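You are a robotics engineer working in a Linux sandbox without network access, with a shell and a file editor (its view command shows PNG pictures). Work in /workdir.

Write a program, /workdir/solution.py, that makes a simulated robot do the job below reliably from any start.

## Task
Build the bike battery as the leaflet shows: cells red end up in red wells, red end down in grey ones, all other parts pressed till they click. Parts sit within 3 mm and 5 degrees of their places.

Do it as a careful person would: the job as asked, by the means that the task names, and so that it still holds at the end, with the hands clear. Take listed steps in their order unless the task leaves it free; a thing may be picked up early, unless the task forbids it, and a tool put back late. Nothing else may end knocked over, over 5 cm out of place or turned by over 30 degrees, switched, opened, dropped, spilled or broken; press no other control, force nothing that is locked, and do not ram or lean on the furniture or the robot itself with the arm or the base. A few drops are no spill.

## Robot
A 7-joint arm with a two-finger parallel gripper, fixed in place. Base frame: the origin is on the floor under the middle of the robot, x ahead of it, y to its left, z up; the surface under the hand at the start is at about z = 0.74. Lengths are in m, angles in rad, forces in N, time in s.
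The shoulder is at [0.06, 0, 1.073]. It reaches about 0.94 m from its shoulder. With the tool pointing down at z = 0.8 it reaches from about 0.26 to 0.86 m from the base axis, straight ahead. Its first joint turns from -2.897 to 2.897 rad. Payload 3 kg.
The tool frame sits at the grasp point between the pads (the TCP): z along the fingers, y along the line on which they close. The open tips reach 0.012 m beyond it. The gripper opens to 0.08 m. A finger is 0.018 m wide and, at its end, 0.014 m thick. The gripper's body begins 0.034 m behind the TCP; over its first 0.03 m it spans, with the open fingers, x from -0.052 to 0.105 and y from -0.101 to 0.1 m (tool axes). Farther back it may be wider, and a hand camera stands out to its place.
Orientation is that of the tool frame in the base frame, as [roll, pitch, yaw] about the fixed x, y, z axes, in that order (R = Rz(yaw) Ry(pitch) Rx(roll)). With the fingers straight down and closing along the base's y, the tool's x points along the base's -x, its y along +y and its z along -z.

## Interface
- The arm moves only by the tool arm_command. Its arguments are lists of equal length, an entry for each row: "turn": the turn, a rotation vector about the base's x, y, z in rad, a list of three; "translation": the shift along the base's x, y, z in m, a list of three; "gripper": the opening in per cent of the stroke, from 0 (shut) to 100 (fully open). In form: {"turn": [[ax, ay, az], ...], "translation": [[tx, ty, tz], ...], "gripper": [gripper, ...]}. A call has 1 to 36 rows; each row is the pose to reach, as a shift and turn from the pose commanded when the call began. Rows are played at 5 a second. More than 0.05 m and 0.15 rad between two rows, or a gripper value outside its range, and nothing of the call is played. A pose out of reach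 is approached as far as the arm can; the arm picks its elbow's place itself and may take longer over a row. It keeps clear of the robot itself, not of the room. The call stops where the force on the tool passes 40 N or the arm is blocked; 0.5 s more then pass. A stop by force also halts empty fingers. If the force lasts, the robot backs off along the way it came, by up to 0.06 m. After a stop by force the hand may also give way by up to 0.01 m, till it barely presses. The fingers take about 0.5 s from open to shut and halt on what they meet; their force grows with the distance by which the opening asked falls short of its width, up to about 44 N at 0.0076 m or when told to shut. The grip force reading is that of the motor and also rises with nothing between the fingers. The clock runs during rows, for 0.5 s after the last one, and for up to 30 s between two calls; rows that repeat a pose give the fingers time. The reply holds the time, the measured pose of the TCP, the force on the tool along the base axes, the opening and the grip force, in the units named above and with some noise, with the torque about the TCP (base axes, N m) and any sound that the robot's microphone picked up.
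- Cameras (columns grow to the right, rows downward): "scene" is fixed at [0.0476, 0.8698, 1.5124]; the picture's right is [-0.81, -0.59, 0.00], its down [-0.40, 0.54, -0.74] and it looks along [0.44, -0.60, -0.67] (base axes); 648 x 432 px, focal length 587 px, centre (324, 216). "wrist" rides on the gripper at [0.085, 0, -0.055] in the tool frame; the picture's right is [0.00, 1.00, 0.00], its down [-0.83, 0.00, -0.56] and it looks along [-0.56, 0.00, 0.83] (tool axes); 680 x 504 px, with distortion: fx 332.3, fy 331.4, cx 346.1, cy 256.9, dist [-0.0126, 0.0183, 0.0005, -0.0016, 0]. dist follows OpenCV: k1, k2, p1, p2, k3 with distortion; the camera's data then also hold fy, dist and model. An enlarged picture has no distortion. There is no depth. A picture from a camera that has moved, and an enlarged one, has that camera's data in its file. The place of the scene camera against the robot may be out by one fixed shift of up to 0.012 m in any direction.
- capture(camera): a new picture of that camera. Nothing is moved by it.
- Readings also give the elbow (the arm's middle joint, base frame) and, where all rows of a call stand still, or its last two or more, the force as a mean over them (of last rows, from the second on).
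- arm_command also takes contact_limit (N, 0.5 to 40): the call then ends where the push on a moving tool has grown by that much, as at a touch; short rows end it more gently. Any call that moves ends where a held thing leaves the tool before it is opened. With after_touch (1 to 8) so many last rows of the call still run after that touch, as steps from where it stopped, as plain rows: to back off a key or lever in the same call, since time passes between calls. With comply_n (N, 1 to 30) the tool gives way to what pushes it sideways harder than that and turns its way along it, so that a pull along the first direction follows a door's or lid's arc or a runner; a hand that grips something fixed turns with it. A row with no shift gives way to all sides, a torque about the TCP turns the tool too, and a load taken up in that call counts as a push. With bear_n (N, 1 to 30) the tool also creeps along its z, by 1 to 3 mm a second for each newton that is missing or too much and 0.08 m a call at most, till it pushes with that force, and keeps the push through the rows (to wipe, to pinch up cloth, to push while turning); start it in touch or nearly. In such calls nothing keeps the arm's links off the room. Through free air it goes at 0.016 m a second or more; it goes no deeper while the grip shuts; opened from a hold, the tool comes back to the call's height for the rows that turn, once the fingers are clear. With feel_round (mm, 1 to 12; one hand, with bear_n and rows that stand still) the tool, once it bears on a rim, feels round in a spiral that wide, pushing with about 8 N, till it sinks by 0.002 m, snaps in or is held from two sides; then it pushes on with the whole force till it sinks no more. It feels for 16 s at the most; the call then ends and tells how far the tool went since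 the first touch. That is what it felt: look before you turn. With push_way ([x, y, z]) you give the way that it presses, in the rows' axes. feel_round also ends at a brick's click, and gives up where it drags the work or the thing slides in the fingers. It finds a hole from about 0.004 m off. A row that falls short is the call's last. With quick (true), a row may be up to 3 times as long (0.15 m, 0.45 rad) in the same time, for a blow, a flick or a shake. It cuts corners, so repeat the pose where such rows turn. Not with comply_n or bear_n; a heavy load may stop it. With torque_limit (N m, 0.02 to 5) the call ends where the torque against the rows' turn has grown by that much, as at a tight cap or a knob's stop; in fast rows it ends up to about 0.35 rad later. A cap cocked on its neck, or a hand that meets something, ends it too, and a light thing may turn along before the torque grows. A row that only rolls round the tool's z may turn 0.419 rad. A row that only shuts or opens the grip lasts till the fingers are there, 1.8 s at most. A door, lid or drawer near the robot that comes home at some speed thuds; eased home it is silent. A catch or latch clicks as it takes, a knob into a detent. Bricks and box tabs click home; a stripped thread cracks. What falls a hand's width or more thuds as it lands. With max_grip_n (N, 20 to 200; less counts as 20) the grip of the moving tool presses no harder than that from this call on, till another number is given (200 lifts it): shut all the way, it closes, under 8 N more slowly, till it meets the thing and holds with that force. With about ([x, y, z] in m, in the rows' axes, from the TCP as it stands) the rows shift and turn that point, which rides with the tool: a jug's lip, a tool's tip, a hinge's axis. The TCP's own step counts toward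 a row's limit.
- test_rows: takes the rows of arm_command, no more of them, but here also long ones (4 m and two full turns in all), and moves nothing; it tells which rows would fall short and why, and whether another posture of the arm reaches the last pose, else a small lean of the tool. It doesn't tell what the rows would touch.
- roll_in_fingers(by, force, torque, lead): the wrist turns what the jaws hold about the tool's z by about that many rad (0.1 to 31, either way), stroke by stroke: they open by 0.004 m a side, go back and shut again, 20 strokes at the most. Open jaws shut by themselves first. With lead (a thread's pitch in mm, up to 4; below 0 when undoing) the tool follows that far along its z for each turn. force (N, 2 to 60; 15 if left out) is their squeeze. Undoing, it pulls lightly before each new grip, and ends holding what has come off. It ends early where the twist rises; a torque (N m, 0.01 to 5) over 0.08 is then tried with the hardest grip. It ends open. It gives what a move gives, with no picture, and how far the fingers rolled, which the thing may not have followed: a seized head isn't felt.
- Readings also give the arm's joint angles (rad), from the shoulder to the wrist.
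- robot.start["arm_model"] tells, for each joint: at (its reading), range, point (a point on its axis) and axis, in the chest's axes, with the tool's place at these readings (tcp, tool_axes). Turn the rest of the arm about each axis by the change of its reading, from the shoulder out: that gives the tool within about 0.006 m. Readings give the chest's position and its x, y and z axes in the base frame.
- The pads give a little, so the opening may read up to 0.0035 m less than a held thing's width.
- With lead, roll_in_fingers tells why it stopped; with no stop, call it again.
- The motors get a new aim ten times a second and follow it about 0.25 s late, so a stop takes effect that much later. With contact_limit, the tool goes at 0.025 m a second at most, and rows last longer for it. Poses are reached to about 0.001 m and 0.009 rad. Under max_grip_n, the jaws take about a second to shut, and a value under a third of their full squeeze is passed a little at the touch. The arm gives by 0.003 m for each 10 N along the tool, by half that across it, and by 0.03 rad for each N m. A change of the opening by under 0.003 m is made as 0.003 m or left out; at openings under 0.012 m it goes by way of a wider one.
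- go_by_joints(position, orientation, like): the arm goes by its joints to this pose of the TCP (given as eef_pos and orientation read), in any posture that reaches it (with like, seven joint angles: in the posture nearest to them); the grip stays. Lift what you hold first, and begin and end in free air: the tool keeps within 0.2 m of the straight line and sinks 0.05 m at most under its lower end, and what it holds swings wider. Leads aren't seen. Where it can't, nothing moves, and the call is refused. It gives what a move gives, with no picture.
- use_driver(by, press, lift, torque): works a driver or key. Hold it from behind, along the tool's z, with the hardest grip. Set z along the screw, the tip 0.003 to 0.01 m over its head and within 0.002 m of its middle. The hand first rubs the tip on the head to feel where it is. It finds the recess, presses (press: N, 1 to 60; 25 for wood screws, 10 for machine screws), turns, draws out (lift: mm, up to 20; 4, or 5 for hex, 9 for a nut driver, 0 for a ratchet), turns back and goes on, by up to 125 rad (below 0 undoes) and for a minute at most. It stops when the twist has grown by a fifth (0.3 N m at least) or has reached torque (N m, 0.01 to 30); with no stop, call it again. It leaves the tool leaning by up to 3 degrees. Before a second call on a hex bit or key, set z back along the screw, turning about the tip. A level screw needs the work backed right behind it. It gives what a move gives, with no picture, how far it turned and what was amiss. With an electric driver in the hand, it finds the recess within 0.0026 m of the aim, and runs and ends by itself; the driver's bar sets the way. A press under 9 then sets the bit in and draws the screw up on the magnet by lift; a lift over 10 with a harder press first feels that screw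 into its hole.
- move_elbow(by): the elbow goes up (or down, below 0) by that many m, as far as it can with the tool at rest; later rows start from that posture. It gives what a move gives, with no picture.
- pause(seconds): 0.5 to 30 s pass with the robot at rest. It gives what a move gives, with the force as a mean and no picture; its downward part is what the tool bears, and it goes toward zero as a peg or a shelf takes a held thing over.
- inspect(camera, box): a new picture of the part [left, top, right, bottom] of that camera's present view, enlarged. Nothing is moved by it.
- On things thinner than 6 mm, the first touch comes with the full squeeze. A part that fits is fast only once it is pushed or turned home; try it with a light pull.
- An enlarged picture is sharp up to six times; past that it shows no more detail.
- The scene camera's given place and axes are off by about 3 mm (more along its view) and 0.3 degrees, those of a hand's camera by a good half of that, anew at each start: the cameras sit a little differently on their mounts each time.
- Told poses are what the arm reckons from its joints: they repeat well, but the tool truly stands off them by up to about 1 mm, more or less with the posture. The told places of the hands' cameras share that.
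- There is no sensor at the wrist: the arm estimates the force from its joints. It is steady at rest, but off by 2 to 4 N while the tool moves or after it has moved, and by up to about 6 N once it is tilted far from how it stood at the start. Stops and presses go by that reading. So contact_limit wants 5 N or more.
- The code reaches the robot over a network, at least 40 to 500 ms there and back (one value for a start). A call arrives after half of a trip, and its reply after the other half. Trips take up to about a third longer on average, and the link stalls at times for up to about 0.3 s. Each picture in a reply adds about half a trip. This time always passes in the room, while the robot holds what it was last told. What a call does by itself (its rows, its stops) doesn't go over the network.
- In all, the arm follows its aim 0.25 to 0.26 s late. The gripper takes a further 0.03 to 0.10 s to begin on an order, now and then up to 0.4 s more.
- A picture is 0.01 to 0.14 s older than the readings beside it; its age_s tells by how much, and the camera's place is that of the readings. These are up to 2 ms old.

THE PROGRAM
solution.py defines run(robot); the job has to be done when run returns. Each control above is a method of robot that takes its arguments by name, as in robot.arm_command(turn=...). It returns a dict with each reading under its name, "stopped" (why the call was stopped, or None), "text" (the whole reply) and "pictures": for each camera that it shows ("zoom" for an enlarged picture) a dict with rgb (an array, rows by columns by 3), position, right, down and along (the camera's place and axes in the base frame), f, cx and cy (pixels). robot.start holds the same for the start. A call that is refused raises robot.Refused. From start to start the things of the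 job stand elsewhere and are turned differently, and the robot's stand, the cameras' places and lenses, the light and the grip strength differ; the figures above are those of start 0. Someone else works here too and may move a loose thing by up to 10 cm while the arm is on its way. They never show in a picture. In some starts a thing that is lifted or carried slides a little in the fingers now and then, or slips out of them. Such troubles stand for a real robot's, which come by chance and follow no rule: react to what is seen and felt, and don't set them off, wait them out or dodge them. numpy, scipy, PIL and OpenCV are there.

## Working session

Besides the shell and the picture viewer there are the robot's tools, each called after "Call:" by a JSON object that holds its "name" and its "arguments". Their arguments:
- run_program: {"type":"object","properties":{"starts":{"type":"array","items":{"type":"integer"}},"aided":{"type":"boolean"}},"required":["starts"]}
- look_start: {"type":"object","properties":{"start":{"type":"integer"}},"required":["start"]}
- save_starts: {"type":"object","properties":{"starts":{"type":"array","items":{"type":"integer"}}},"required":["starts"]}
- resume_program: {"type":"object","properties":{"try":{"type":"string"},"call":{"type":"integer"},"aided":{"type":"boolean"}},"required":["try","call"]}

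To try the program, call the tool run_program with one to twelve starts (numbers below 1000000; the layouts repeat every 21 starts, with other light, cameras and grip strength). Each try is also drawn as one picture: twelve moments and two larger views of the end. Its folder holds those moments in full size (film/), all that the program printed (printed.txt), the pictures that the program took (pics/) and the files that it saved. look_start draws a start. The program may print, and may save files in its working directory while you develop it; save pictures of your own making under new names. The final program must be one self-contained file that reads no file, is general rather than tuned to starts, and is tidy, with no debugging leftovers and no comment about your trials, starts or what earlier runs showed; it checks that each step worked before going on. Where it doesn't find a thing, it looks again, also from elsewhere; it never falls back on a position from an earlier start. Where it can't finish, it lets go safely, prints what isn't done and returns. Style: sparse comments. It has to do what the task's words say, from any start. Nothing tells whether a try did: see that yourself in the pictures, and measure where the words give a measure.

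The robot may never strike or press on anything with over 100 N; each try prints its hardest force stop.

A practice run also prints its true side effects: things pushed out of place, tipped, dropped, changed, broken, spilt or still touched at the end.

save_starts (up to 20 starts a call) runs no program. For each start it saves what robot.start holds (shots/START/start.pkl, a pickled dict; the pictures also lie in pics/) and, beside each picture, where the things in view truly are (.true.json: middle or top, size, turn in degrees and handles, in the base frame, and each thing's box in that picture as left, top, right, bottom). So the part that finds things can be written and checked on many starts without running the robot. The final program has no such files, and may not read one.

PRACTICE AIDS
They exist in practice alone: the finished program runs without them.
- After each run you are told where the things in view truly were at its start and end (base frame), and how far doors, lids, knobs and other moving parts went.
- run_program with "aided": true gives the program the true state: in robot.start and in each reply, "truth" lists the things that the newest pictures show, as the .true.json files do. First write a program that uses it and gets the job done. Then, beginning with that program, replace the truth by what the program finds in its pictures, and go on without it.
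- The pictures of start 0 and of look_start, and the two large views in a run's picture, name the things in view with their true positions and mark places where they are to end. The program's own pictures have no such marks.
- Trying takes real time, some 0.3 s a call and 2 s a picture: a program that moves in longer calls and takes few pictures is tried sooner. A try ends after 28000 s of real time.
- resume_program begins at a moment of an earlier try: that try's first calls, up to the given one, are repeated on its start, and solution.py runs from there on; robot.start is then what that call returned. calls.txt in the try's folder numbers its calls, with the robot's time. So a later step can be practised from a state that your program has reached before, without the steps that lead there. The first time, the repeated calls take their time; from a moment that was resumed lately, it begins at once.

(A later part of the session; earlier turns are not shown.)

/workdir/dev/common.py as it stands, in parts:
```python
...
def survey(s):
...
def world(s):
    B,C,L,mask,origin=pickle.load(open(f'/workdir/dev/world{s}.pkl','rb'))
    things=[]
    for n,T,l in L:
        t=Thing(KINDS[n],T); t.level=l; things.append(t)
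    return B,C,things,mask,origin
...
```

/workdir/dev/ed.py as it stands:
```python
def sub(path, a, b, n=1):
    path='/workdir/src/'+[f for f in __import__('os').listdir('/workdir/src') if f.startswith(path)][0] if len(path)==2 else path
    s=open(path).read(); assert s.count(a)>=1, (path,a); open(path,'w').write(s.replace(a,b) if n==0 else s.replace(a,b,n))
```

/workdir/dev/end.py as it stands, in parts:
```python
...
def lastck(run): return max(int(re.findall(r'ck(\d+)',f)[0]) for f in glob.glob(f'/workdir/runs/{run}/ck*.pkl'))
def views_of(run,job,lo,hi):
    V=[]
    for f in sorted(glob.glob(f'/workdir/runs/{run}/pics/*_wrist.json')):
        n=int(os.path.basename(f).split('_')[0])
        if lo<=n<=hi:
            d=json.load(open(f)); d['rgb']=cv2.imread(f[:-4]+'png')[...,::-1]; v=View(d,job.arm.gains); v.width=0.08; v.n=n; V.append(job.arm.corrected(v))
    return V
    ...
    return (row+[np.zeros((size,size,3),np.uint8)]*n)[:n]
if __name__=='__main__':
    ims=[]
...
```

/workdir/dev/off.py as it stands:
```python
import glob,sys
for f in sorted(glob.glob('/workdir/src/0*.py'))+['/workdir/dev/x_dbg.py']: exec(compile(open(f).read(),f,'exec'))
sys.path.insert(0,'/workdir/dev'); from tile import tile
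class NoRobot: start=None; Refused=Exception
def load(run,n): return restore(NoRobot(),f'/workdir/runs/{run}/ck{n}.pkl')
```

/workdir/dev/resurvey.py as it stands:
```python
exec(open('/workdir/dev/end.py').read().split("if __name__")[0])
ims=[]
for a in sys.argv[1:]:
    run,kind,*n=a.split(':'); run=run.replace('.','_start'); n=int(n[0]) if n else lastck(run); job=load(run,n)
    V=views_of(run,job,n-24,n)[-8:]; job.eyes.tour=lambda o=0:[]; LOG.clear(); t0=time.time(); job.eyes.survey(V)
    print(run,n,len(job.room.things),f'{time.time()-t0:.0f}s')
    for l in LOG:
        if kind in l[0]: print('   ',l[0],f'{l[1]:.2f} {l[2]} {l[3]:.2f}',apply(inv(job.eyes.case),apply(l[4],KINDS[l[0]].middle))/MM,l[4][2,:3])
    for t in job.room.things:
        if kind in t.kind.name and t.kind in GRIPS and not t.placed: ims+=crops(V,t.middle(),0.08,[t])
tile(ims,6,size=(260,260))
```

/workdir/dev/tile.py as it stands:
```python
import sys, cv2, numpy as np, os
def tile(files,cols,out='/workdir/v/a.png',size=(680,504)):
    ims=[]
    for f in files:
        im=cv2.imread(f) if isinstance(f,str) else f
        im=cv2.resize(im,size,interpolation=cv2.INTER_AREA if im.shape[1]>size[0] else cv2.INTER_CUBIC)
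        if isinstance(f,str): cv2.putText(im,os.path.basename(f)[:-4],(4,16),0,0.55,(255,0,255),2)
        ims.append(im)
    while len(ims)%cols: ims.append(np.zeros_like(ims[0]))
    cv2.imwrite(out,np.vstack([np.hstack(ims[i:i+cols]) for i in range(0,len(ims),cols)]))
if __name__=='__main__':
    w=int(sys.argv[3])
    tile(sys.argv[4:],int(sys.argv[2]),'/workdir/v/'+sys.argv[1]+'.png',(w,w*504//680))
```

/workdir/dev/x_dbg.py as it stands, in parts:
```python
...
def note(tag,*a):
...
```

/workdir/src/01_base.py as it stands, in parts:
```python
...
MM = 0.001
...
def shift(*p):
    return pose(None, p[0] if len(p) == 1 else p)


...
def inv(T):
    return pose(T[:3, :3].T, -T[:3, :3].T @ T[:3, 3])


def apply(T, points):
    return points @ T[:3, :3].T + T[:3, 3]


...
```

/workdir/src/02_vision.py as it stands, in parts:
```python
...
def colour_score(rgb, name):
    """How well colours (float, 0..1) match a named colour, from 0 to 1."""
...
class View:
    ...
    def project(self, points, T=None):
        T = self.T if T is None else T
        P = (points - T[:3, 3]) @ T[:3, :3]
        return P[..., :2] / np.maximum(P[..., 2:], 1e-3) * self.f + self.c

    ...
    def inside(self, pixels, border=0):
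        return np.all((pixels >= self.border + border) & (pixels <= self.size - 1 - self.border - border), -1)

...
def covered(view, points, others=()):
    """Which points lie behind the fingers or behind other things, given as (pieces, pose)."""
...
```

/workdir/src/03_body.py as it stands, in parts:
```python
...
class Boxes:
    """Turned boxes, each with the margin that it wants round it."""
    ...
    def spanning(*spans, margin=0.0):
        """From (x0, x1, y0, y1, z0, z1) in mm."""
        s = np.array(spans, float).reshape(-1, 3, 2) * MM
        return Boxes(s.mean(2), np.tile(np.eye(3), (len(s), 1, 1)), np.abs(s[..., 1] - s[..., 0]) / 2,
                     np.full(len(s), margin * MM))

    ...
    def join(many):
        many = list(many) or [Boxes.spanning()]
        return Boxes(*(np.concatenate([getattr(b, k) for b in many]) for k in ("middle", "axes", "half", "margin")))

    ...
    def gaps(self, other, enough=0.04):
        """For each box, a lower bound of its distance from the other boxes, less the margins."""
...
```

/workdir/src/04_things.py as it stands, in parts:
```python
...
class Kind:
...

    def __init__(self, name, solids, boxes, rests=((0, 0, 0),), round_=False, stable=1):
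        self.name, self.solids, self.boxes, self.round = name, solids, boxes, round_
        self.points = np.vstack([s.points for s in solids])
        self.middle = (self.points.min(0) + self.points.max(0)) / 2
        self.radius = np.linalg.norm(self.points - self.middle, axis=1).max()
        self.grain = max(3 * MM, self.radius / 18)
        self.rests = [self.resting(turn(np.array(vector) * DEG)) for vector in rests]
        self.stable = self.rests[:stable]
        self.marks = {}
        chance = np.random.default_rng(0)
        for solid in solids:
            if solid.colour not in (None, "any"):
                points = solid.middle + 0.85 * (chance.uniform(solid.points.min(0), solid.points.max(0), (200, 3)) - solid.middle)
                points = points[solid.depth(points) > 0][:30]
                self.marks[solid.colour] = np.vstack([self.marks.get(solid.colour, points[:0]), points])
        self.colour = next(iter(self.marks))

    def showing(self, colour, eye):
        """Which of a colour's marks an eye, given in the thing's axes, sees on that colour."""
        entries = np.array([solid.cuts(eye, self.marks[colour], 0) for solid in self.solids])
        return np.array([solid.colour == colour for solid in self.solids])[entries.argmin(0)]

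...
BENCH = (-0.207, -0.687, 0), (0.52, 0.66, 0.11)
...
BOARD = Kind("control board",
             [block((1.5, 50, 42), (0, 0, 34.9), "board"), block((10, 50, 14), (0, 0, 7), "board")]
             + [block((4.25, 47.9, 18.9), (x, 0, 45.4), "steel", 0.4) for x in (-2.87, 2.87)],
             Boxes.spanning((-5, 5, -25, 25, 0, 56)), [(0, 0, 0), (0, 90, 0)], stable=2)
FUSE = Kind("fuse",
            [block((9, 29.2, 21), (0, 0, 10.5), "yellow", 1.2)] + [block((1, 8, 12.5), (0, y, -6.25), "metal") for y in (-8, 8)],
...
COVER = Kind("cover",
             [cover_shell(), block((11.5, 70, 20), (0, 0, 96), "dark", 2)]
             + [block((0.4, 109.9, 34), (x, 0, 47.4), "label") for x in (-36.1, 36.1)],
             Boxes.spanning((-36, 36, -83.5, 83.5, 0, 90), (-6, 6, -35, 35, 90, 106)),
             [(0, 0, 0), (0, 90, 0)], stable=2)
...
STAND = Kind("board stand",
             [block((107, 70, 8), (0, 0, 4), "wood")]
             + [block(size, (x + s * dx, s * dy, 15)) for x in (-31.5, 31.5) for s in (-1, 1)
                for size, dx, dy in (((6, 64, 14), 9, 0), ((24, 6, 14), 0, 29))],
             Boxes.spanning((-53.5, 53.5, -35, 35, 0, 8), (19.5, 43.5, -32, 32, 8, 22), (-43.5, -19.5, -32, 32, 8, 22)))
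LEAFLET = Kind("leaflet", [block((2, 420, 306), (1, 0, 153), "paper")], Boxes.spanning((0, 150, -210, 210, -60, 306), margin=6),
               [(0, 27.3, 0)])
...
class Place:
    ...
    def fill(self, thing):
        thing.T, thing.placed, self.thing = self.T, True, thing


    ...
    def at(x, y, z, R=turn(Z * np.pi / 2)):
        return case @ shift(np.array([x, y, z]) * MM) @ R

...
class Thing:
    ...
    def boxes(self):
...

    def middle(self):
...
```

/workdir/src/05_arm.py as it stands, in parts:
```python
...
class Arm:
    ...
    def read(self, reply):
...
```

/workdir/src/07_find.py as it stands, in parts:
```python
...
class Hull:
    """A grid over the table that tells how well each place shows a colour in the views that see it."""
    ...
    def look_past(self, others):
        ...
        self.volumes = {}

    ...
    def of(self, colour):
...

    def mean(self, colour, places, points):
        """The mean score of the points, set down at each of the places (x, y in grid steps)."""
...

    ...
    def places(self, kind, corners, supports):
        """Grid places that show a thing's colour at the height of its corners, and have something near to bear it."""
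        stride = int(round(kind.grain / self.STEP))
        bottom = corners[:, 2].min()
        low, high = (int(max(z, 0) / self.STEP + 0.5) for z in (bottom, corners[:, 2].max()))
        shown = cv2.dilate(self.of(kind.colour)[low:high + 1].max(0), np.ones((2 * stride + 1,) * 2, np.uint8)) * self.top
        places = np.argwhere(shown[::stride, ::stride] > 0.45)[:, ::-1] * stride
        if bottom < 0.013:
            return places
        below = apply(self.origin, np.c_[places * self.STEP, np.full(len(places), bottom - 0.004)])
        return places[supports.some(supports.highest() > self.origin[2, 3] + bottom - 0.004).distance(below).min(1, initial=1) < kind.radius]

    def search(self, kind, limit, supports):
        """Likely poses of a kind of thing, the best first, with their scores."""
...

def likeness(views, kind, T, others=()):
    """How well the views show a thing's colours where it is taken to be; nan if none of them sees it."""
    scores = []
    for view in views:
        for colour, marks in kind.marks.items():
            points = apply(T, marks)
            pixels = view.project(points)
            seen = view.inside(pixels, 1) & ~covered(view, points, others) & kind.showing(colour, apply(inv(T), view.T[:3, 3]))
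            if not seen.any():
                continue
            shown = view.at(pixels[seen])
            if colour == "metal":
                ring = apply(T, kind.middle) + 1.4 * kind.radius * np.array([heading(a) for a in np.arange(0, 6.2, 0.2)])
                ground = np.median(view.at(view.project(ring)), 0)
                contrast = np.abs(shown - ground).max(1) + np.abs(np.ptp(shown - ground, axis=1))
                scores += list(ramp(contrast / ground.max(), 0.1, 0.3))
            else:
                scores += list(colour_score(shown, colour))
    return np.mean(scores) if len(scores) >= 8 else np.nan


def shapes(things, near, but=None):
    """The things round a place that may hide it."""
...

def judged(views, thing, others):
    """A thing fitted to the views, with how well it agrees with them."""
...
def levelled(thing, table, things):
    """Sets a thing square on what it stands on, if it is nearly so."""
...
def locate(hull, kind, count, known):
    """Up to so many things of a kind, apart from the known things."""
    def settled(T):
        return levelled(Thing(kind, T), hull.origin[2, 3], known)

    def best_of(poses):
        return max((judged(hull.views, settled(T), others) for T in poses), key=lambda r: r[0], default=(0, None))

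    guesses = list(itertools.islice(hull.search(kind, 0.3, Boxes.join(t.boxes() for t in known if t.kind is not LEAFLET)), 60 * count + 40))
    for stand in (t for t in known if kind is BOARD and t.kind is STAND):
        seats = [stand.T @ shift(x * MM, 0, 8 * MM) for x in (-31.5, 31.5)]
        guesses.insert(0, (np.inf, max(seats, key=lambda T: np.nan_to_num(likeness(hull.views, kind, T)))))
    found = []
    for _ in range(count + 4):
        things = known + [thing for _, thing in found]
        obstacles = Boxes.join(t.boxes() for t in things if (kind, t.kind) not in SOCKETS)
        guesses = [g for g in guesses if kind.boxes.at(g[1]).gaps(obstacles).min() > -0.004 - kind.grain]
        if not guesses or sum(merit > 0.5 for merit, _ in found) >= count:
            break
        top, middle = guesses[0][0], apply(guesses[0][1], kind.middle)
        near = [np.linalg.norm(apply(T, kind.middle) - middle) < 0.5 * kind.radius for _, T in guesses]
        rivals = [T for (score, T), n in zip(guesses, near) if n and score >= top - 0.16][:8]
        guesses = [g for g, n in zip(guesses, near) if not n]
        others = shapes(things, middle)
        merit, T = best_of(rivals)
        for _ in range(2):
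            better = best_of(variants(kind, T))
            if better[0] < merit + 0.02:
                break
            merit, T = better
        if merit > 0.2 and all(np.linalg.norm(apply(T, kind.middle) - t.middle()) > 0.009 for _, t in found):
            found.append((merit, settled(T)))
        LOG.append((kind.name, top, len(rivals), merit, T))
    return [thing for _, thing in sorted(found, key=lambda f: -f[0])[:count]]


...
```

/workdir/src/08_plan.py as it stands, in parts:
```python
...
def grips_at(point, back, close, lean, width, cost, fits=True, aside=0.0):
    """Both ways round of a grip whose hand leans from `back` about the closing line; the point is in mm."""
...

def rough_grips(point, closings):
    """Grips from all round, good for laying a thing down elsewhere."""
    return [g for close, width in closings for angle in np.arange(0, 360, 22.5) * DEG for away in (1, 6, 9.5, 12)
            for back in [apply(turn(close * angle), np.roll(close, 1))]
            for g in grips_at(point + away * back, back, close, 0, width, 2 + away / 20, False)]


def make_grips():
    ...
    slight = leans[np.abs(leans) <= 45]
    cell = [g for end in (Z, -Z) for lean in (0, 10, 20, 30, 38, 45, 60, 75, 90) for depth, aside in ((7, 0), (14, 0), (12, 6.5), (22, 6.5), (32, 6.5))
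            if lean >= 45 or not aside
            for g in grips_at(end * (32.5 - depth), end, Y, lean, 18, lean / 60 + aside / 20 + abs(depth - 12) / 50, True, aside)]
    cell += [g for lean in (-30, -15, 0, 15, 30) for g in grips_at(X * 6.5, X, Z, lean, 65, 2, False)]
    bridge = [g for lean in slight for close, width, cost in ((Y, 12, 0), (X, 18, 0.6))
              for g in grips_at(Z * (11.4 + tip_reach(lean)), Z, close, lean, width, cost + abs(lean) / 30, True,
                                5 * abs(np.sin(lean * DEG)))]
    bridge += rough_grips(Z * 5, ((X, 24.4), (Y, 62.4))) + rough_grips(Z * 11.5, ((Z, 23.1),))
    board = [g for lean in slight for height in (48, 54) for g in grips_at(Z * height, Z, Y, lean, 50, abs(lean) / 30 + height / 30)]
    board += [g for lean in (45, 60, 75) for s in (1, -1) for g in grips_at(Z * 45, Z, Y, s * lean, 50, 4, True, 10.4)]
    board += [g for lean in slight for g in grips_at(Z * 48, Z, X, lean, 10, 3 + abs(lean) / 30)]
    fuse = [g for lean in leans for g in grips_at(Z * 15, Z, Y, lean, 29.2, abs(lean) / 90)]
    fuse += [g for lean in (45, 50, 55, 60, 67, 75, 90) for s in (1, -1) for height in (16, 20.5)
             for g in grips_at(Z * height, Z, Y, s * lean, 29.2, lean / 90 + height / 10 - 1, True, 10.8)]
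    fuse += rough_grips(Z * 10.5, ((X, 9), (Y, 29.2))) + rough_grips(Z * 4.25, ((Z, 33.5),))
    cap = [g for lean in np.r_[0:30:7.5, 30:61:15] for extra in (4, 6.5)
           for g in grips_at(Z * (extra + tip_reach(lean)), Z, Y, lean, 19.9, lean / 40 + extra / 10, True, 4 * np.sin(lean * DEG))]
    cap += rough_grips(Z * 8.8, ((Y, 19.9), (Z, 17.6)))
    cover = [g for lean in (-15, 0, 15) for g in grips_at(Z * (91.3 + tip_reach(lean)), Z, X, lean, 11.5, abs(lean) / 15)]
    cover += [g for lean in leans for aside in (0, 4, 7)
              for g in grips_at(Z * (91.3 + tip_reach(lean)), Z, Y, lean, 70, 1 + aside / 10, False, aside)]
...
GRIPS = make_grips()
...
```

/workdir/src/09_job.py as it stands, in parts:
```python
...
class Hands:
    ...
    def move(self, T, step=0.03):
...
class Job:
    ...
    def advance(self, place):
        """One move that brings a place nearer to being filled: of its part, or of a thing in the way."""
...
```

View /workdir/v/a.png

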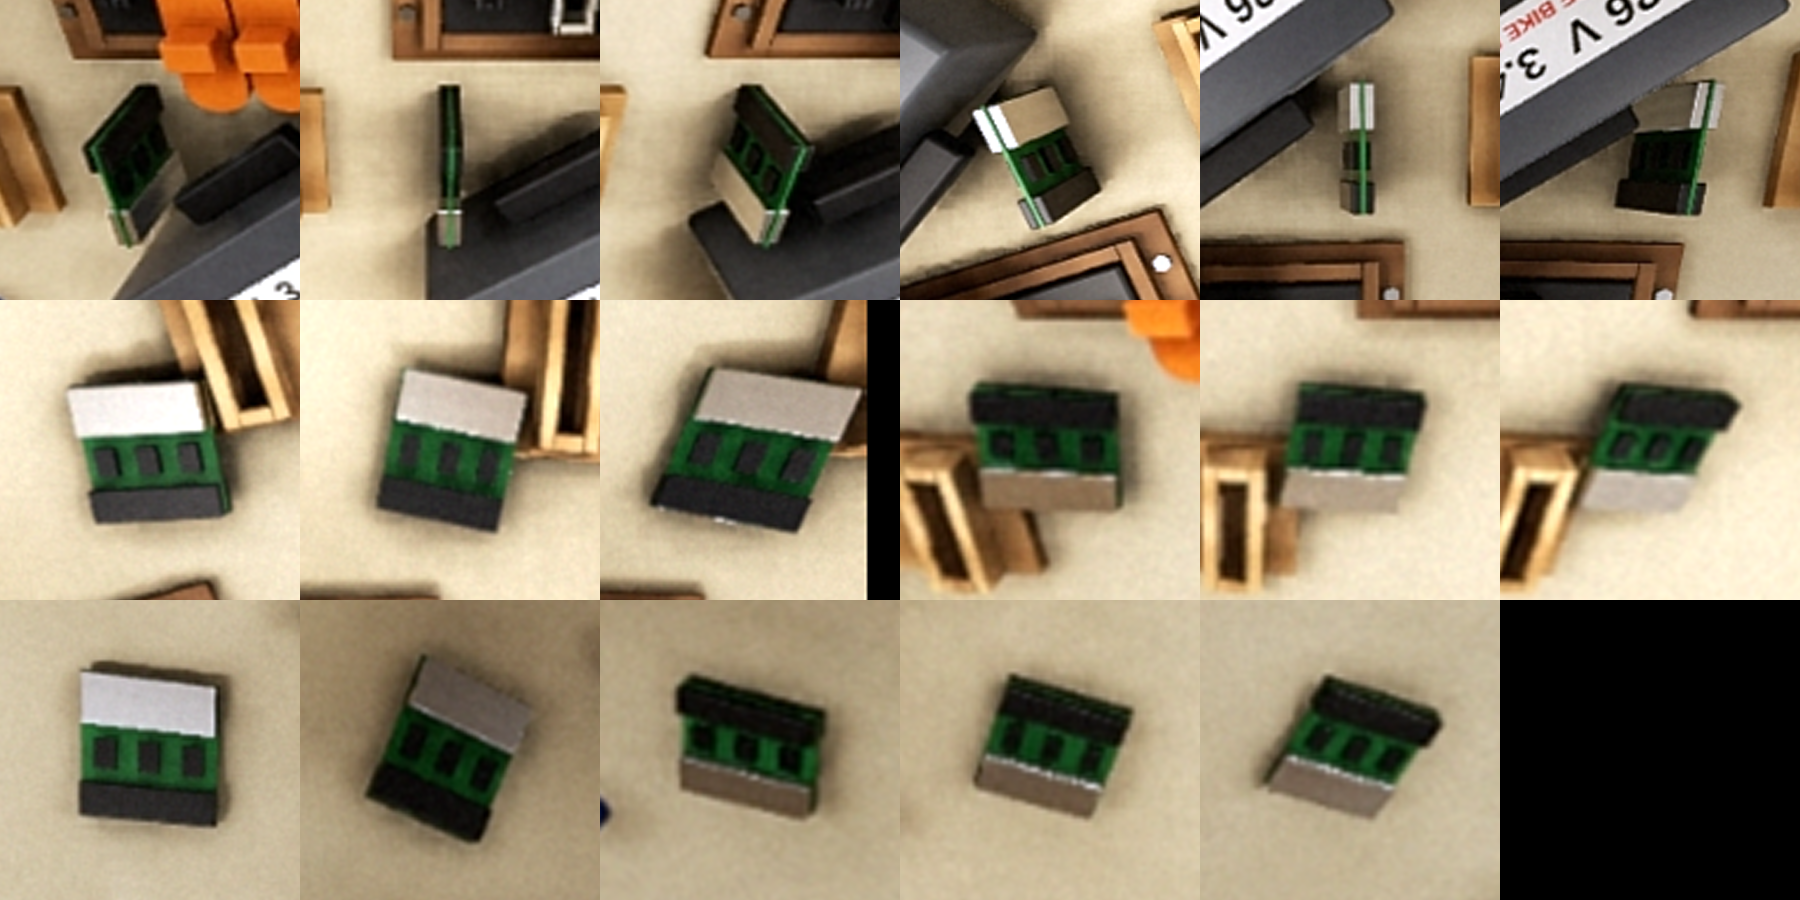

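```bash
cd /workdir && export OMP_NUM_THREADS=1 OPENBLAS_NUM_THREADS=1 && cat > dev/b2.py <<'E'
exec(open('/workdir/dev/common.py').read())
def green(views,T,others):
    sc=[]
    for v in views:
        m=BOARD.marks['board']; P=apply(T,m); u=v.project(P)
        seen=v.inside(u,1)&~covered(v,P,others)&BOARD.showing('board',apply(inv(T),v.T[:3,3]))
        if seen.any(): sc+=list(colour_score(v.at(u[seen]),'green'))
    return np.mean(sc),len(sc)
for s in range(20):
    B,C,V=survey(s); S=[v for v in V if v.tag!='cal']; _,_,things,_,_=world(s)
    b=[t for t in things if t.kind is BOARD][0]; st=[t for t in things if t.kind is STAND][0]
    o=shapes(things,b.middle(),b)
    e=max([st.T@shift(x*MM,0,8*MM) for x in(-31.5,31.5)],key=lambda T:np.linalg.norm(T[:3,3]-b.T[:3,3]))
    print(s,'real %.2f %d'%green(S,b.T,o),'like %.2f'%likeness(S,BOARD,b.T,o),'| empty %.2f %d'%green(S,e,o),'like %.2f'%likeness(S,BOARD,e,o))
E
python dev/b2.py
```

```text
0 real 0.18 154 like 0.81 | empty 0.00 153 like 0.48
1 real 0.14 178 like 0.62 | empty 0.00 126 like 0.37
2 real 0.12 169 like 0.71 | empty 0.00 158 like 0.36
3 real 0.15 168 like 0.87 | empty 0.00 169 like 0.46
4 real 0.17 160 like 0.83 | empty 0.00 138 like 0.50
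5 real 0.16 172 like 0.84 | empty 0.00 157 like 0.42
6 real 0.03 167 like 0.68 | empty 0.00 145 like 0.38
7 real 0.09 175 like 0.68 | empty 0.00 149 like 0.31
8 real 0.11 100 like 0.70 | empty 0.00 137 like 0.53
9 real 0.14 178 like 0.74 | empty 0.00 160 like 0.41
10 real 0.08 157 like 0.62 | empty 0.00 133 like 0.30
11 real 0.17 167 like 0.77 | empty 0.00 150 like 0.48
12 real 0.09 162 like 0.70 | empty 0.00 146 like 0.45
13 real 0.16 146 like 0.76 | empty 0.00 147 like 0.41
14 real 0.15 160 like 0.62 | empty 0.00 160 like 0.34
15 real 0.15 159 like 0.79 | empty 0.00 165 like 0.32
16 real 0.15 135 like 0.68 | empty 0.00 155 like 0.41
17 real 0.22 167 like 0.73 | empty 0.00 155 like 0.44
18 real 0.11 170 like 0.68 | empty 0.00 151 like 0.45
19 real 0.08 126 like 0.82 | empty 0.00 169 like 0.20
```

```bash
cd /workdir && export OMP_NUM_THREADS=1 OPENBLAS_NUM_THREADS=1 && cat > dev/b3.py <<'E'
exec(open('/workdir/dev/end.py').read().split("if __name__")[0])
for run,n in (('019_start16',595),('019_start17',685),('019_start19',607)):
    job=load(run,n); V=views_of(run,job,n-24,n)[-8:]
    H=Hull(V,job.eyes.case,*BENCH); H.look_past([(t.kind.solids,t.T) for t in job.room.things if t.kind in (LEAFLET,COVER) or t.placed])
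    g=H.of('green')[:20].max(0)*H.top
    lab,k=ndimage.label(cv2.dilate((g>0.12).astype(np.uint8),np.ones((7,7),np.uint8)))
    print(run,[( (np.array(ndimage.center_of_mass(lab==i))[::-1]*3+np.array(BENCH[0][:2])/MM).round().tolist(), round(float(g[lab==i].max()),2)) for i in range(1,k+1)])
E
python dev/b3.py
cat > dev/b4.py <<'E'
exec(open('/workdir/dev/common.py').read())
for s in (1,6,7,10,12,19):
    B,C,V=survey(s); S=[v for v in V if v.tag!='cal']; _,_,things,_,_=world(s)
    H=Hull(S,B,*BENCH); H.look_past([(t.kind.solids,t.T) for t in things if t.kind in (LEAFLET,COVER)])
    b=[t for t in things if t.kind is BOARD][0]
    g=H.of('green')[:20].max(0)*H.top
    lab,k=ndimage.label(cv2.dilate((g>0.12).astype(np.uint8),np.ones((7,7),np.uint8)))
    print(s,(apply(inv(B),b.middle())/MM).round(),[( (np.array(ndimage.center_of_mass(lab==i))[::-1]*3+np.array(BENCH[0][:2])/MM).round().tolist(), round(float(g[lab==i].max()),2)) for i in range(1,k+1)])
E
python dev/b4.py
```

```text
019_start16 [([93.0, -124.0], 0.97), ([9.0, 13.0], 0.64), ([278.0, 654.0], 0.41)]
019_start17 [([92.0, -156.0], 1.0), ([10.0, 7.0], 0.58), ([270.0, 654.0], 0.38)]
019_start19 [([138.0, -242.0], 1.0), ([13.0, 4.0], 0.65), ([267.0, 654.0], 0.42)]
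1 [  43. -268.   36.] [([44.0, -273.0], 0.79), ([-75.0, 32.0], 0.48), ([-148.0, 193.0], 0.65), ([40.0, 347.0], 0.87), ([267.0, 654.0], 0.44)]
6 [  11. -212.   36.] [([6.0, -214.0], 0.54), ([-105.0, 74.0], 0.61), ([41.0, 213.0], 0.24), ([-136.0, 268.0], 0.87), ([58.0, 253.0], 0.14), ([3.0, 267.0], 0.14), ([52.0, 348.0], 0.31), ([168.0, 366.0], 0.44), ([51.0, 481.0], 0.66), ([281.0, 654.0], 0.16), ([-120.0, 656.0], 0.13)]
7 [  -3. -200.   36.] [([-13.0, -200.0], 0.65), ([-74.0, -47.0], 0.42), ([27.0, 188.0], 0.29), ([-14.0, 233.0], 0.21), ([-69.0, 287.0], 0.56), ([35.0, 315.0], 0.32), ([-12.0, 327.0], 0.12), ([-67.0, 458.0], 0.74), ([270.0, 654.0], 0.29)]
10 [ 175. -111.   36.] [([170.0, -119.0], 0.67), ([-130.0, 43.0], 0.56), ([10.0, 308.0], 0.65), ([-144.0, 343.0], 0.78), ([262.0, 654.0], 0.34)]
12 [  92. -193.   36.] [([99.0, -191.0], 0.69), ([-134.0, 54.0], 0.6), ([-106.0, 182.0], 0.71), ([53.0, 320.0], 0.67), ([-83.0, 435.0], 0.76), ([280.0, 656.0], 0.32)]
19 [203. -92.  36.] [([207.0, -102.0], 0.7), ([-140.0, 214.0], 0.82), ([37.0, 258.0], 0.66), ([-17.0, 457.0], 0.93), ([267.0, 654.0], 0.48)]
```

```bash
cd /workdir && for d in runs/01[3-9]_*; do echo "$d: $(grep -c 'PLAN' $d/log.txt) plans; $(awk '/PLAN/{n++; p=$4" "$5} /Setback/{printf "[%d %s: %s] ", n, p, substr($0,10,45)} /slide/{printf "(slide %d) ", n}' $d/log.txt)"; done | cut -c1-600
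```

```text
runs/013_start0:  plans; 
runs/013_start2:  plans; 
runs/014_start1: 23 plans; [17 the fuse: the fuse is not where it was.] [19 the socket: the socket cap did not click.] (slide 23) 
runs/014_start3: 17 plans; [13 a bridge: the bridge was not gripped.] [14 a bridge: the bridge was not gripped.] [15 a bridge: the bridge was not gripped.] [16 a bridge: the bridge was not gripped.] [17 a bridge: the bridge was not gripped.] 
runs/014_start4: 23 plans; [19 the socket: something has been moved.] [20 the socket: the socket cap did not click.] 
runs/014_start5: 15 plans; [11 a bridge: the bridge was not gripped.] [12 a bridge: the bridge was not gripped.] [13 a bridge: the bridge was not gripped.] [14 a bridge: the bridge was not gripped.] [15 a bridge: the bridge was not gripped.] 
runs/014_start8: 20 plans; 
runs/014_start9: 21 plans; [17 the fuse: something has been moved.] 
runs/015_start4:  plans; 
runs/016_start4:  plans; 
runs/017_start10: 22 plans; [2 a cell,: the cell slipped out of the fingers.] [15 a bridge: the arm was stopped on its way (stopped in ro] 
runs/017_start11: 22 plans; 
runs/017_start3: 25 plans; [9 a cell,: the arm was stopped on its way (stopped in ro] [12 a cell,: the cell slipped out of the fingers.] (slide 17) [19 a bridge: the arm was stopped on its way (stopped in ro] (slide 21) (slide 25) 
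runs/017_start5: 16 plans; [12 a bridge: no clear way to a pose.] [13 a bridge: no clear way to a pose.] [14 a bridge: no clear way to a pose.] [15 a bridge: no clear way to a pose.] [16 a bridge: no clear way to a pose.] 
runs/017_start6: 24 plans; [8 a cell,: the cell slipped out of the fingers.] [13 a bridge: the bridge is not where it was.] 
runs/017_start7: 22 plans; [2 a cell,: the arm was stopped on its way (stopped in ro] [16 a bridge: the arm was stopped on its way (stopped in ro] (slide 21) [22 the fuse: the fuse is not where it was.] [22 the fuse: the fuse was not found.] [22 the fuse: the fuse was not found.] 
runs/018_start12: 21 plans; 
runs/018_start13: 20 plans; 
runs/018_start14: 25 plans; [18 the fuse: the fuse is not where it was.] [20 the socket: the fingers met something on the way to the s] 
runs/018_start15: 22 plans; (slide 22) 
runs/018_start5: 21 plans; 
runs/018_start7: 24 plans; [11 a bridge: the arm was stopped on its way (stopped in ro] (slide 17) (slide 23) 
runs/019_start16: 24 plans; [10 a cell,: the cell slipped out of the fingers.] (slide 13) [18 the control: the arm was stopped on its way (dropped).] [19 the control: the control board was not gripped.] [20 the control: the control board was not gripped.] [21 the control: the control board was not gripped.] [22 the control: the control board was not gripped.] [23 the control: the control board was not gripped.] [24 the control: the control board was not gripped.] 
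runs/019_start17: 22 plans; [4 a cell,: the cell slipped out of the fingers.] [5 a cell,: the cell slipped out of the fingers.] [12 a cell,: the cell slipped out of the fingers.] [15 a bridge: the arm was stopped on its way (dropped).] [16 a bridge: the arm was stopped on its way (dropped).] [22 the control: the arm was stopped on its way (dropped).] [22 the control: no way was found to put the control board in ] [22 the control: no way was found to put the control board in ] [22 the control: no way was found to put the control board in ] [22 the control: no way was found to put the control bo
runs/019_start18: 25 plans; [13 a bridge: the arm was stopped on its way (dropped).] [15 a bridge: the arm was stopped on its way (dropped).] [17 a bridge: the bridge is not where it was.] [20 the control: the arm was stopped on its way (dropped).] [22 the fuse: the arm was stopped on its way (dropped).] [25 the socket: the arm was stopped on its way (dropped).] [25 the socket: no way was found to put the socket cap in its] [25 the socket: no way was found to put the socket cap in its] [25 the socket: no way was found to put the socket cap in its] [25 the socket: no way was found to put the so
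runs/019_start19: 19 plans; [3 a cell,: the arm was stopped on its way (dropped).] [6 a cell,: no clear way to a pose.] [15 a bridge: the arm was stopped on its way (dropped).] [16 a bridge: the arm was stopped on its way (dropped).] [19 the control: the arm was stopped on its way (dropped).] [19 the control: no way was found to put a bridge in its place] [19 the control: no way was found to put a bridge in its place] [19 the control: no way was found to put a bridge in its place] [19 the control: no way was found to put a bridge in its place] [19 the control: no way was found to put a bridge grep: runs/013_start0/log.txt: No such file or directory
awk: fatal: cannot open file `runs/013_start0/log.txt' for reading: No such file or directory
grep: runs/013_start2/log.txt: No such file or directory
awk: fatal: cannot open file `runs/013_start2/log.txt' for reading: No such file or directory
grep: runs/015_start4/log.txt: No such file or directory
awk: fatal: cannot open file `runs/015_start4/log.txt' for reading: No such file or directory
grep: runs/016_start4/log.txt: No such file or directory
awk: fatal: cannot open file `runs/016_start4/log.txt' for reading: No such file or directory
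```

```bash
cd /workdir && export OMP_NUM_THREADS=1 OPENBLAS_NUM_THREADS=1 && cp -r src /tmp/src_bak2 && cat > /tmp/e.py <<'E'
exec(open('/workdir/dev/ed.py').read())
sub('04','round_=False, stable=1):','round_=False, stable=1, sign=None):')
sub('04','''        self.colour = next(iter(self.marks))
''','''        self.colour = next(iter(self.marks))
        self.sign = sign or self.colour
''')
sub('04','''Boxes.spanning((-5, 5, -25, 25, 0, 56)), [(0, 0, 0), (0, 90, 0)], stable=2)''',
'''Boxes.spanning((-5, 5, -25, 25, 0, 56)),
             [(0, 0, 0), (0, 90, 0), (90, 0, 0), (0, 180, 0), (0, 65, 0), (0, 115, 0), (0, 30, 0), (0, 150, 0)], stable=2, sign="green")''')
sub('07','''cv2.dilate(self.of(kind.colour)[low:high + 1].max(0), np.ones((2 * stride + 1,) * 2, np.uint8))''','''cv2.dilate(self.of(kind.sign)[low:high + 1].max(0), np.ones((2 * stride + 3,) * 2, np.uint8))''')
sub('07','''def likeness(views, kind, T, others=()):
    """How well the views show a thing's colours where it is taken to be; nan if none of them sees it."""''','''def likeness(views, kind, T, others=(), instead=None):
    """How well the views show a thing's colours, or another one instead, where it is taken to be; nan if none sees it."""''')
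sub('07','''            if colour == "metal":
                ring''','''            if colour == "metal" and not instead:
                ring''')
sub('07','scores += list(colour_score(shown, colour))','scores += list(colour_score(shown, instead or colour))')
sub('07','''        if merit > 0.2 and all(np.linalg.norm(apply(T, kind.middle) - t.middle()) > 0.009 for _, t in found):
''','''        new = all(np.linalg.norm(apply(T, kind.middle) - t.middle()) > 0.009 for _, t in found)
        if merit > 0.2 and new and likeness(hull.views, kind, T, others, kind.sign) > 0.004:
''')
sub('08','''    board += [g for lean in slight for g in grips_at(Z * 48, Z, X, lean, 10, 3 + abs(lean) / 30)]
''','''    board += [g for lean in slight for g in grips_at(Z * 48, Z, X, lean, 10, 3 + abs(lean) / 30)]
    board += rough_grips(Z * 28, ((Y, 50), (Z, 56))) + rough_grips(Z * 46, ((X, 10),), (1, 12)) + rough_grips(Z * 7, ((X, 10),), (1, 12))
''')
sub('08','''def rough_grips(point, closings):''','''def rough_grips(point, closings, distances=(1, 6, 9.5, 12)):''')
sub('08','for away in (1, 6, 9.5, 12)','for away in distances')
sub('08','''rough_grips(Z * 11.5, ((Z, 23.1),))
''','''rough_grips(Z * 11.5, ((Z, 23.1),))
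    bridge += rough_grips(Z * 18, ((Y, 12), (X, 18)), (6, 9.5, 12))
''')
E
python /tmp/e.py && python dev/resurvey.py 019.16:control:595 019.17:control:685 019.19:control:607
```

```text
019_start16 595 22 41s
    control board inf 1 0.24 [ 107.98 -212.72   35.95] [0. 0. 1.]
    control board 0.65 5 0.14 [38.32 12.46 78.3 ] [-0.06  0.07  1.  ]
    control board 0.58 1 0.09 [30.2  -8.26 70.31] [0.1  0.02 0.99]
    control board 0.57 2 0.17 [38.17 38.09 65.26] [-0.  -0.1  1. ]
    control board 0.57 3 0.14 [ 34.15 -40.39  64.04] [-0. -0.  1.]
    control board inf 1 0.24 [ 107.98 -212.72   35.95] [0. 0. 1.]
    control board 0.65 5 0.14 [38.32 12.46 78.3 ] [-0.06  0.07  1.  ]
    control board 0.58 1 0.09 [30.2  -8.26 70.31] [0.1  0.02 0.99]
    control board 0.57 2 0.17 [38.17 38.09 65.26] [-0.  -0.1  1. ]
    control board 0.57 3 0.14 [ 34.15 -40.39  64.04] [-0. -0.  1.]
019_start17 685 23 13s
    control board inf 1 0.25 [ 146.66 -206.08   35.95] [0. 0. 1.]
    control board 0.71 5 0.51 [ 114.62 -159.96    9.86] [-0.98 -0.17  0.03]
019_start19 607 23 18s
    control board inf 1 0.17 [202.53 -91.19  35.95] [0. 0. 1.]
    control board 0.78 4 0.70 [ 167.1  -256.58    5.  ] [-1.  0.  0.]
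```

View /workdir/v/a.png

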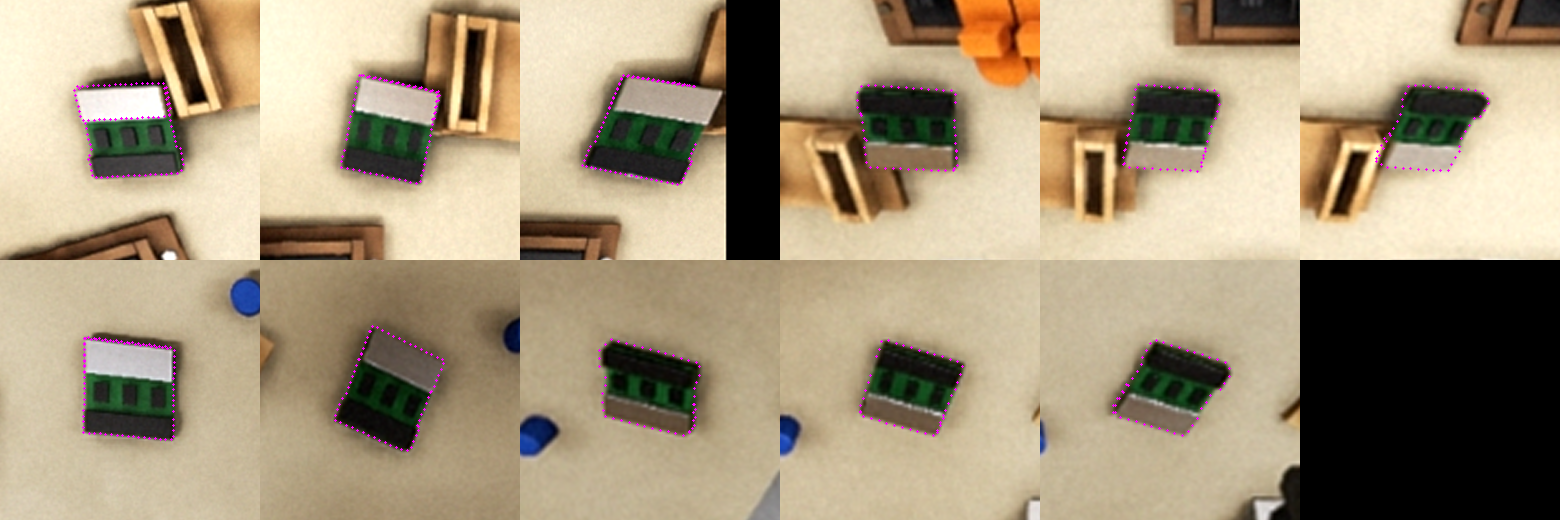

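```bash
cd /workdir && export OMP_NUM_THREADS=1 OPENBLAS_NUM_THREADS=1 && cat > dev/b5.py <<'E'
exec(open('/workdir/dev/end.py').read().split("if __name__")[0])
run,n='019_start16',595
job=load(run,n); V=views_of(run,job,n-24,n)[-8:]; B=job.eyes.case
known=[t for t in job.room.things if t.kind is not BOARD]
H=Hull(V,B,*BENCH); H.look_past([(t.kind.solids,t.T) for t in job.room.things if t.kind in (LEAFLET,COVER) or t.placed])
obst=Boxes.join(t.boxes() for t in known)
c=0
for i,(s,T) in enumerate(H.search(BOARD,0.3,Boxes.join(t.boxes() for t in known if t.kind is not LEAFLET))):
    m=apply(inv(B)@T,BOARD.middle)/MM
    if np.linalg.norm(m[:2]-(95,-125))<30 and c<8:
        c+=1
        t=levelled(Thing(BOARD,T),B[2,3],known); me,T2=judged(V,t,shapes(known,t.middle()))
        print(i,round(s,2),m,T[2,:3],(inv(B)@T)[:3,2],BOARD.boxes.at(T).gaps(obst).min()/MM,me)
print(i)
E
python dev/b5.py
```

```text
10 0.57 [  90.   -132.     27.95] [0. 0. 1.] [0. 0. 1.] 2.735379191646639 0.19542519941906825
12 0.56 [  90.   -132.     27.95] [0. 0. 1.] [0. 0. 1.] 2.735379191646653 0.186439474155237
63 0.48 [  90.   -132.     58.95] [0. 0. 1.] [0. 0. 1.] 15.825237064913477 0.1583085804159386
73 0.47 [  81. -132.   29.] [0. 1. 0.] [-1.    0.06  0.  ] 2.5153490401663703e-14 0.40553077228033724
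82 0.47 [  90.   -132.     58.95] [0. 0. 1.] [0. 0. 1.] 15.825237064913479 0.1548945447239083
83 0.47 [  99. -129.   25.] [0. 1. 0.] [1.   0.06 0.  ] 7.937929449182088 0.5528732005229666
95 0.45 [  96.   -123.     26.71] [-0.5   0.    0.87] [0.09 0.49 0.87] -1.4624698757993368 0.15999477441183438
114 0.43 [ 102. -123.   13.] [-1.  0.  0.] [0.64 0.77 0.  ] -5.1526094709058645 0.12317652454871142
273
```

```bash
cd /workdir && export OMP_NUM_THREADS=1 OPENBLAS_NUM_THREADS=1 && cat > /tmp/e.py <<'E'
exec(open('/workdir/dev/ed.py').read())
sub('07','60 * count + 40','60 * count + 160')
sub('07','range(count + 4)','range(count + 9)')
sub('07','if n and score >= top - 0.16][:8]','if n and score >= top - 0.16][:10]')
E
python /tmp/e.py && python dev/resurvey.py 019.16:control:595; (python dev/d3.py 0 1 2 3 4 5 6 7 8 9 > /tmp/d3a.txt 2>&1 & python dev/d3.py 10 11 12 13 14 15 16 17 18 19 > /tmp/d3b.txt 2>&1; wait); cat /tmp/d3a.txt /tmp/d3b.txt
```

```text
019_start16 595 23 27s
    control board inf 1 0.24 [ 107.98 -212.72   35.95] [0. 0. 1.]
    control board 0.65 5 0.14 [38.32 12.46 78.3 ] [-0.06  0.07  1.  ]
    control board 0.58 2 0.09 [30.2  -8.26 70.31] [0.1  0.02 0.99]
    control board 0.57 2 0.17 [38.17 38.09 65.26] [-0.  -0.1  1. ]
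    control board 0.57 3 0.14 [ 34.15 -40.39  64.04] [-0. -0.  1.]
    control board 0.57 4 0.21 [35.   39.35 38.95] [-0.  0. -1.]
    control board 0.57 5 0.55 [ 100.69 -130.82   25.  ] [0. 1. 0.]
0 | flet 0.77 | over 0.90 x | tray 0.31 | tand 0.67 | cell 0.59 e1.2 | idge 0.91 e1.0 | fuse 0.95 x |  cap 0.98 z | oard 0.53 e0.8 31s
1 | flet 0.79 | over 0.87 x | tray 0.48 | tand 0.52 | cell 0.60 e1.1 | idge 0.87 e1.3 | fuse 0.92 x |  cap 1.00 z | oard 0.43>0.12 e0.6 31s
2 | flet 0.75 | over 0.86 x | tray 0.33 | tand 0.59 | cell 0.50>0.17 e1.6 | idge 0.91 e2.1 | fuse 0.76 x |  cap 0.95 z | oard 0.45 e1.0 32s
3 | flet 0.78 | over 0.84 z | tray 0.43 | tand 0.66 | cell 0.53 e0.8 | idge 0.95 e1.0 | fuse 0.87 x |  cap 0.96 z | oard 0.57 e0.6 33s
4 | flet 0.81 | over 0.87 x | tray 0.31 | tand 0.55 | cell 0.56 e1.9 | idge 0.88 e1.0 | fuse 0.86 x |  cap 0.98 z | oard 0.54 e0.7 29s
5 | flet 0.73 | over 0.87 x | tray 0.45 | tand 0.67 | cell 0.58 e1.1 | idge 0.83 e1.1 | fuse 0.86 x |  cap 0.98 z | oard 0.52 e0.6 25s
6 | flet 0.68 | over 0.80 x | tray 0.31 | tand 0.64 | cell 0.57 e1.5 | idge 0.82 e1.7 | fuse 0.87 x |  cap 0.97 z | oard 0.44 e1.6 27s
7 | flet 0.72 | over 0.87 x | tray 0.45 | tand 0.64 | cell 0.52 e1.4 | idge 0.94 e0.8 | fuse 0.82 x |  cap 0.97 z | oard 0.43 e0.5 25s
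8 | flet 0.80 | over 0.85 x | tray 0.43>0.11 | tand 0.50 | cell 0.53 e1.1 | idge 0.86 e1.1 | fuse 0.87 x |  cap 0.92 z | oard 0.41>0.19 e0.5 35s
9 | flet 0.70 | over 0.82 x | tray 0.37 | tand 0.61 | cell 0.56 e0.9 | idge 0.88 e0.7 | fuse 0.90 x |  cap 0.98 z | oard 0.47 e0.8 30s
10 | flet 0.82 | over 0.86 x | tray 0.40 | tand 0.54 | cell 0.52 e0.8 | idge 0.93 e0.9 | fuse 0.94 x |  cap 0.93 z | oard 0.33>0.19 e3.4 34s
11 | flet 0.63 | over 0.84 x | tray 0.45 | tand 0.60 | cell 0.54 e1.1 | idge 0.74 e0.8 | fuse 0.88 x |  cap 0.96 z | oard 0.47>0.21 e0.6 34s
12 | flet 0.80 | over 0.87 x | tray 0.40 | tand 0.52 | cell 0.57 e1.4 | idge 0.80 e1.2 | fuse 0.85 x |  cap 0.98 z | oard 0.46 e0.6 30s
13 | flet 0.70 | over 0.84 x | tray 0.38>0.20 | tand 0.65 | cell 0.53>0.52 e1.1 | idge 0.80 e0.8 | fuse 0.81 x |  cap 0.95 z | oard 0.48 e1.1 31s
14 | flet 0.76 | over 0.87 x | tray 0.46>0.16 | tand 0.57 | cell 0.56 e0.7 | idge 0.80 e1.2 | fuse 0.88 x |  cap 0.94 z | oard 0.39>0.18 e1.4 38s
15 | flet 0.76 | over 0.89 x | tray 0.47 | tand 0.72 | cell 0.59 e1.4 | idge 0.69 e1.1 | fuse 0.76 x |  cap 0.96 z | oard 0.50 e0.4 27s
16 | flet 0.70 | over 0.87 x | tray 0.37>0.14 | tand 0.58 | cell 0.60>0.59 e0.8 | idge 0.80 e0.6 | fuse 0.92 x |  cap 0.99 z | oard 0.44>0.16 e0.4 31s
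17 | flet 0.72 | over 0.86 x | tray 0.46>0.02 | tand 0.64 | cell 0.59 L1 e2.1 | idge 0.91 e1.2 | fuse 0.71 x |  cap 0.97 z | oard 0.46 e1.0 26s
18 | flet 0.85 | over 0.91 x | tray 0.34>0.21 | tand 0.59 | cell 0.49>0.42 e2.3 | idge 0.74 e1.7 | fuse 0.90 x |  cap 0.95 z | oard 0.43 e0.5 31s
19 | flet 0.74 | over 0.91 x | tray 0.30>0.13 | tand 0.73 | cell 0.56 e2.7 | idge 0.75 e1.6 | fuse 0.87 x |  cap 0.99 z | oard 0.56 e2.1 26s
```

```bash
cd /workdir && export OMP_NUM_THREADS=1 OPENBLAS_NUM_THREADS=1 && cat > dev/p6.py <<'E'
exec(open('/workdir/dev/end.py').read().split("if __name__")[0])
def sim(job,limit=12):
    B=job.eyes.case
    def shift_thing(thing,place,park=False):
        cost,here,there=job.planner.move(thing,place,park=park)
        if not np.isfinite(cost): return False
        note('plan',thing.kind.name+('/park' if park else ''),cost,here,there)
        thing.T=there.T@inv(here.T)@thing.T if False else there.T; thing.level=True
        if there.home: place.fill(thing)
        else: print('      ->',apply(inv(B),thing.middle())/MM,thing.T[2,:3])
        return True
    job.shift_thing=shift_thing
    job.hands.slide=lambda t,h,th:setattr(t,'T',th.T)
    for p in job.places:
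        for _ in range(limit):
            if p.thing: break
            job.advance(p)
if __name__=='__main__':
  print({k.name:len(g) for k,g in GRIPS.items()})
  for a in sys.argv[1:]:
    run,*n=a.split(':'); run=run.replace('.','_start'); n=int(n[0]) if n else lastck(run); job=load(run,n)
    V=views_of(run,job,n-24,n)[-8:]; job.eyes.tour=lambda o=0:[]; job.eyes.survey(V); t0=time.time()
    try: sim(job)
    except Trouble as e: print('TROUBLE',e)
    print(a,f'{time.time()-t0:.0f}s')
E
python dev/p6.py 019.16:595 019.17:685 019.19:607
```

```text
{'cell': 130, 'bridge': 604, 'control board': 390, 'fuse': 466, 'socket cap': 284, 'cover': 128}
[595] t=0 PLAN cover/park 10.7 w3 t35o8>t35o8 home=False from [178.75 -24.14  36.3 ]
      -> [  42.09 -537.2    36.3 ] [-1.  0.  0.]
[595] t=0 PLAN control board 7.8 w10 t23o8>t68o8 home=False from [  72.74 -130.5    25.  ]
      -> [-132.26  262.94   27.95] [0. 0. 1.]
[595] t=0 PLAN control board 2.3 w50 t0o8>t0o8 home=True from [-132.26  262.94    0.  ]
[595] t=0 PLAN fuse 7.5 w34 t0o8>t0o8 home=False from [110.75  99.31   4.5 ]
      -> [ -57.7  -287.12    4.5 ] [1. 0. 0.]
[595] t=0 PLAN fuse 1.8 w29 t23o8>t67o8 home=True from [ -61.38 -284.99    4.5 ]
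[595] t=0 PLAN socket cap 1.2 w20 t23o8>t23o8 home=True from [ 212.73 -254.09    0.  ]
[595] t=0 PLAN cover 5.5 w70 t30o5>t60o5 home=False from [  -3.83 -563.67   36.3 ]
      -> [ -57.77 -362.12   53.  ] [0. 0. 1.]
[595] t=0 PLAN cover 1.1 w12 t15o8>t15o8 home=True from [ -57.77 -362.12    0.  ]
019.16:595 62s
[685] t=0 PLAN control board 10.1 w56 t10o8>t0o8 home=False from [  87.28 -154.22    8.93]
      -> [ -58.93 -312.27    5.  ] [1. 0. 0.]
[685] t=0 PLAN control board 4.6 w50 t45o8>t45o8 home=True from [ -83.11 -298.25    5.  ]
[685] t=0 PLAN fuse 7.8 w29 t22o8>t22o8 home=False from [ -24.96 -483.78    4.5 ]
      -> [  15.87 -412.42    4.5 ] [1. 0. 0.]
[685] t=0 PLAN fuse 1.8 w29 t23o8>t67o8 home=True from [  19.54 -414.55    4.5 ]
[685] t=0 PLAN socket cap 1.3 w20 t23o8>t23o8 home=True from [ -85.65 -134.4     0.  ]
[685] t=0 PLAN cover 0.0 w12 t0o8>t0o8 home=True from [ -58.68 -561.32    0.  ]
019.17:685 33s
TROUBLE no way was found to put a bridge in its place
019.19:607 24s
```

```bash
cd /workdir && export OMP_NUM_THREADS=1 OPENBLAS_NUM_THREADS=1 && python dev/end.py 019.19:bridge:607
```

```text
019_start19 607 bridge [250.27 -65.64  11.59] [-0.96 -0.   -0.27] False
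```

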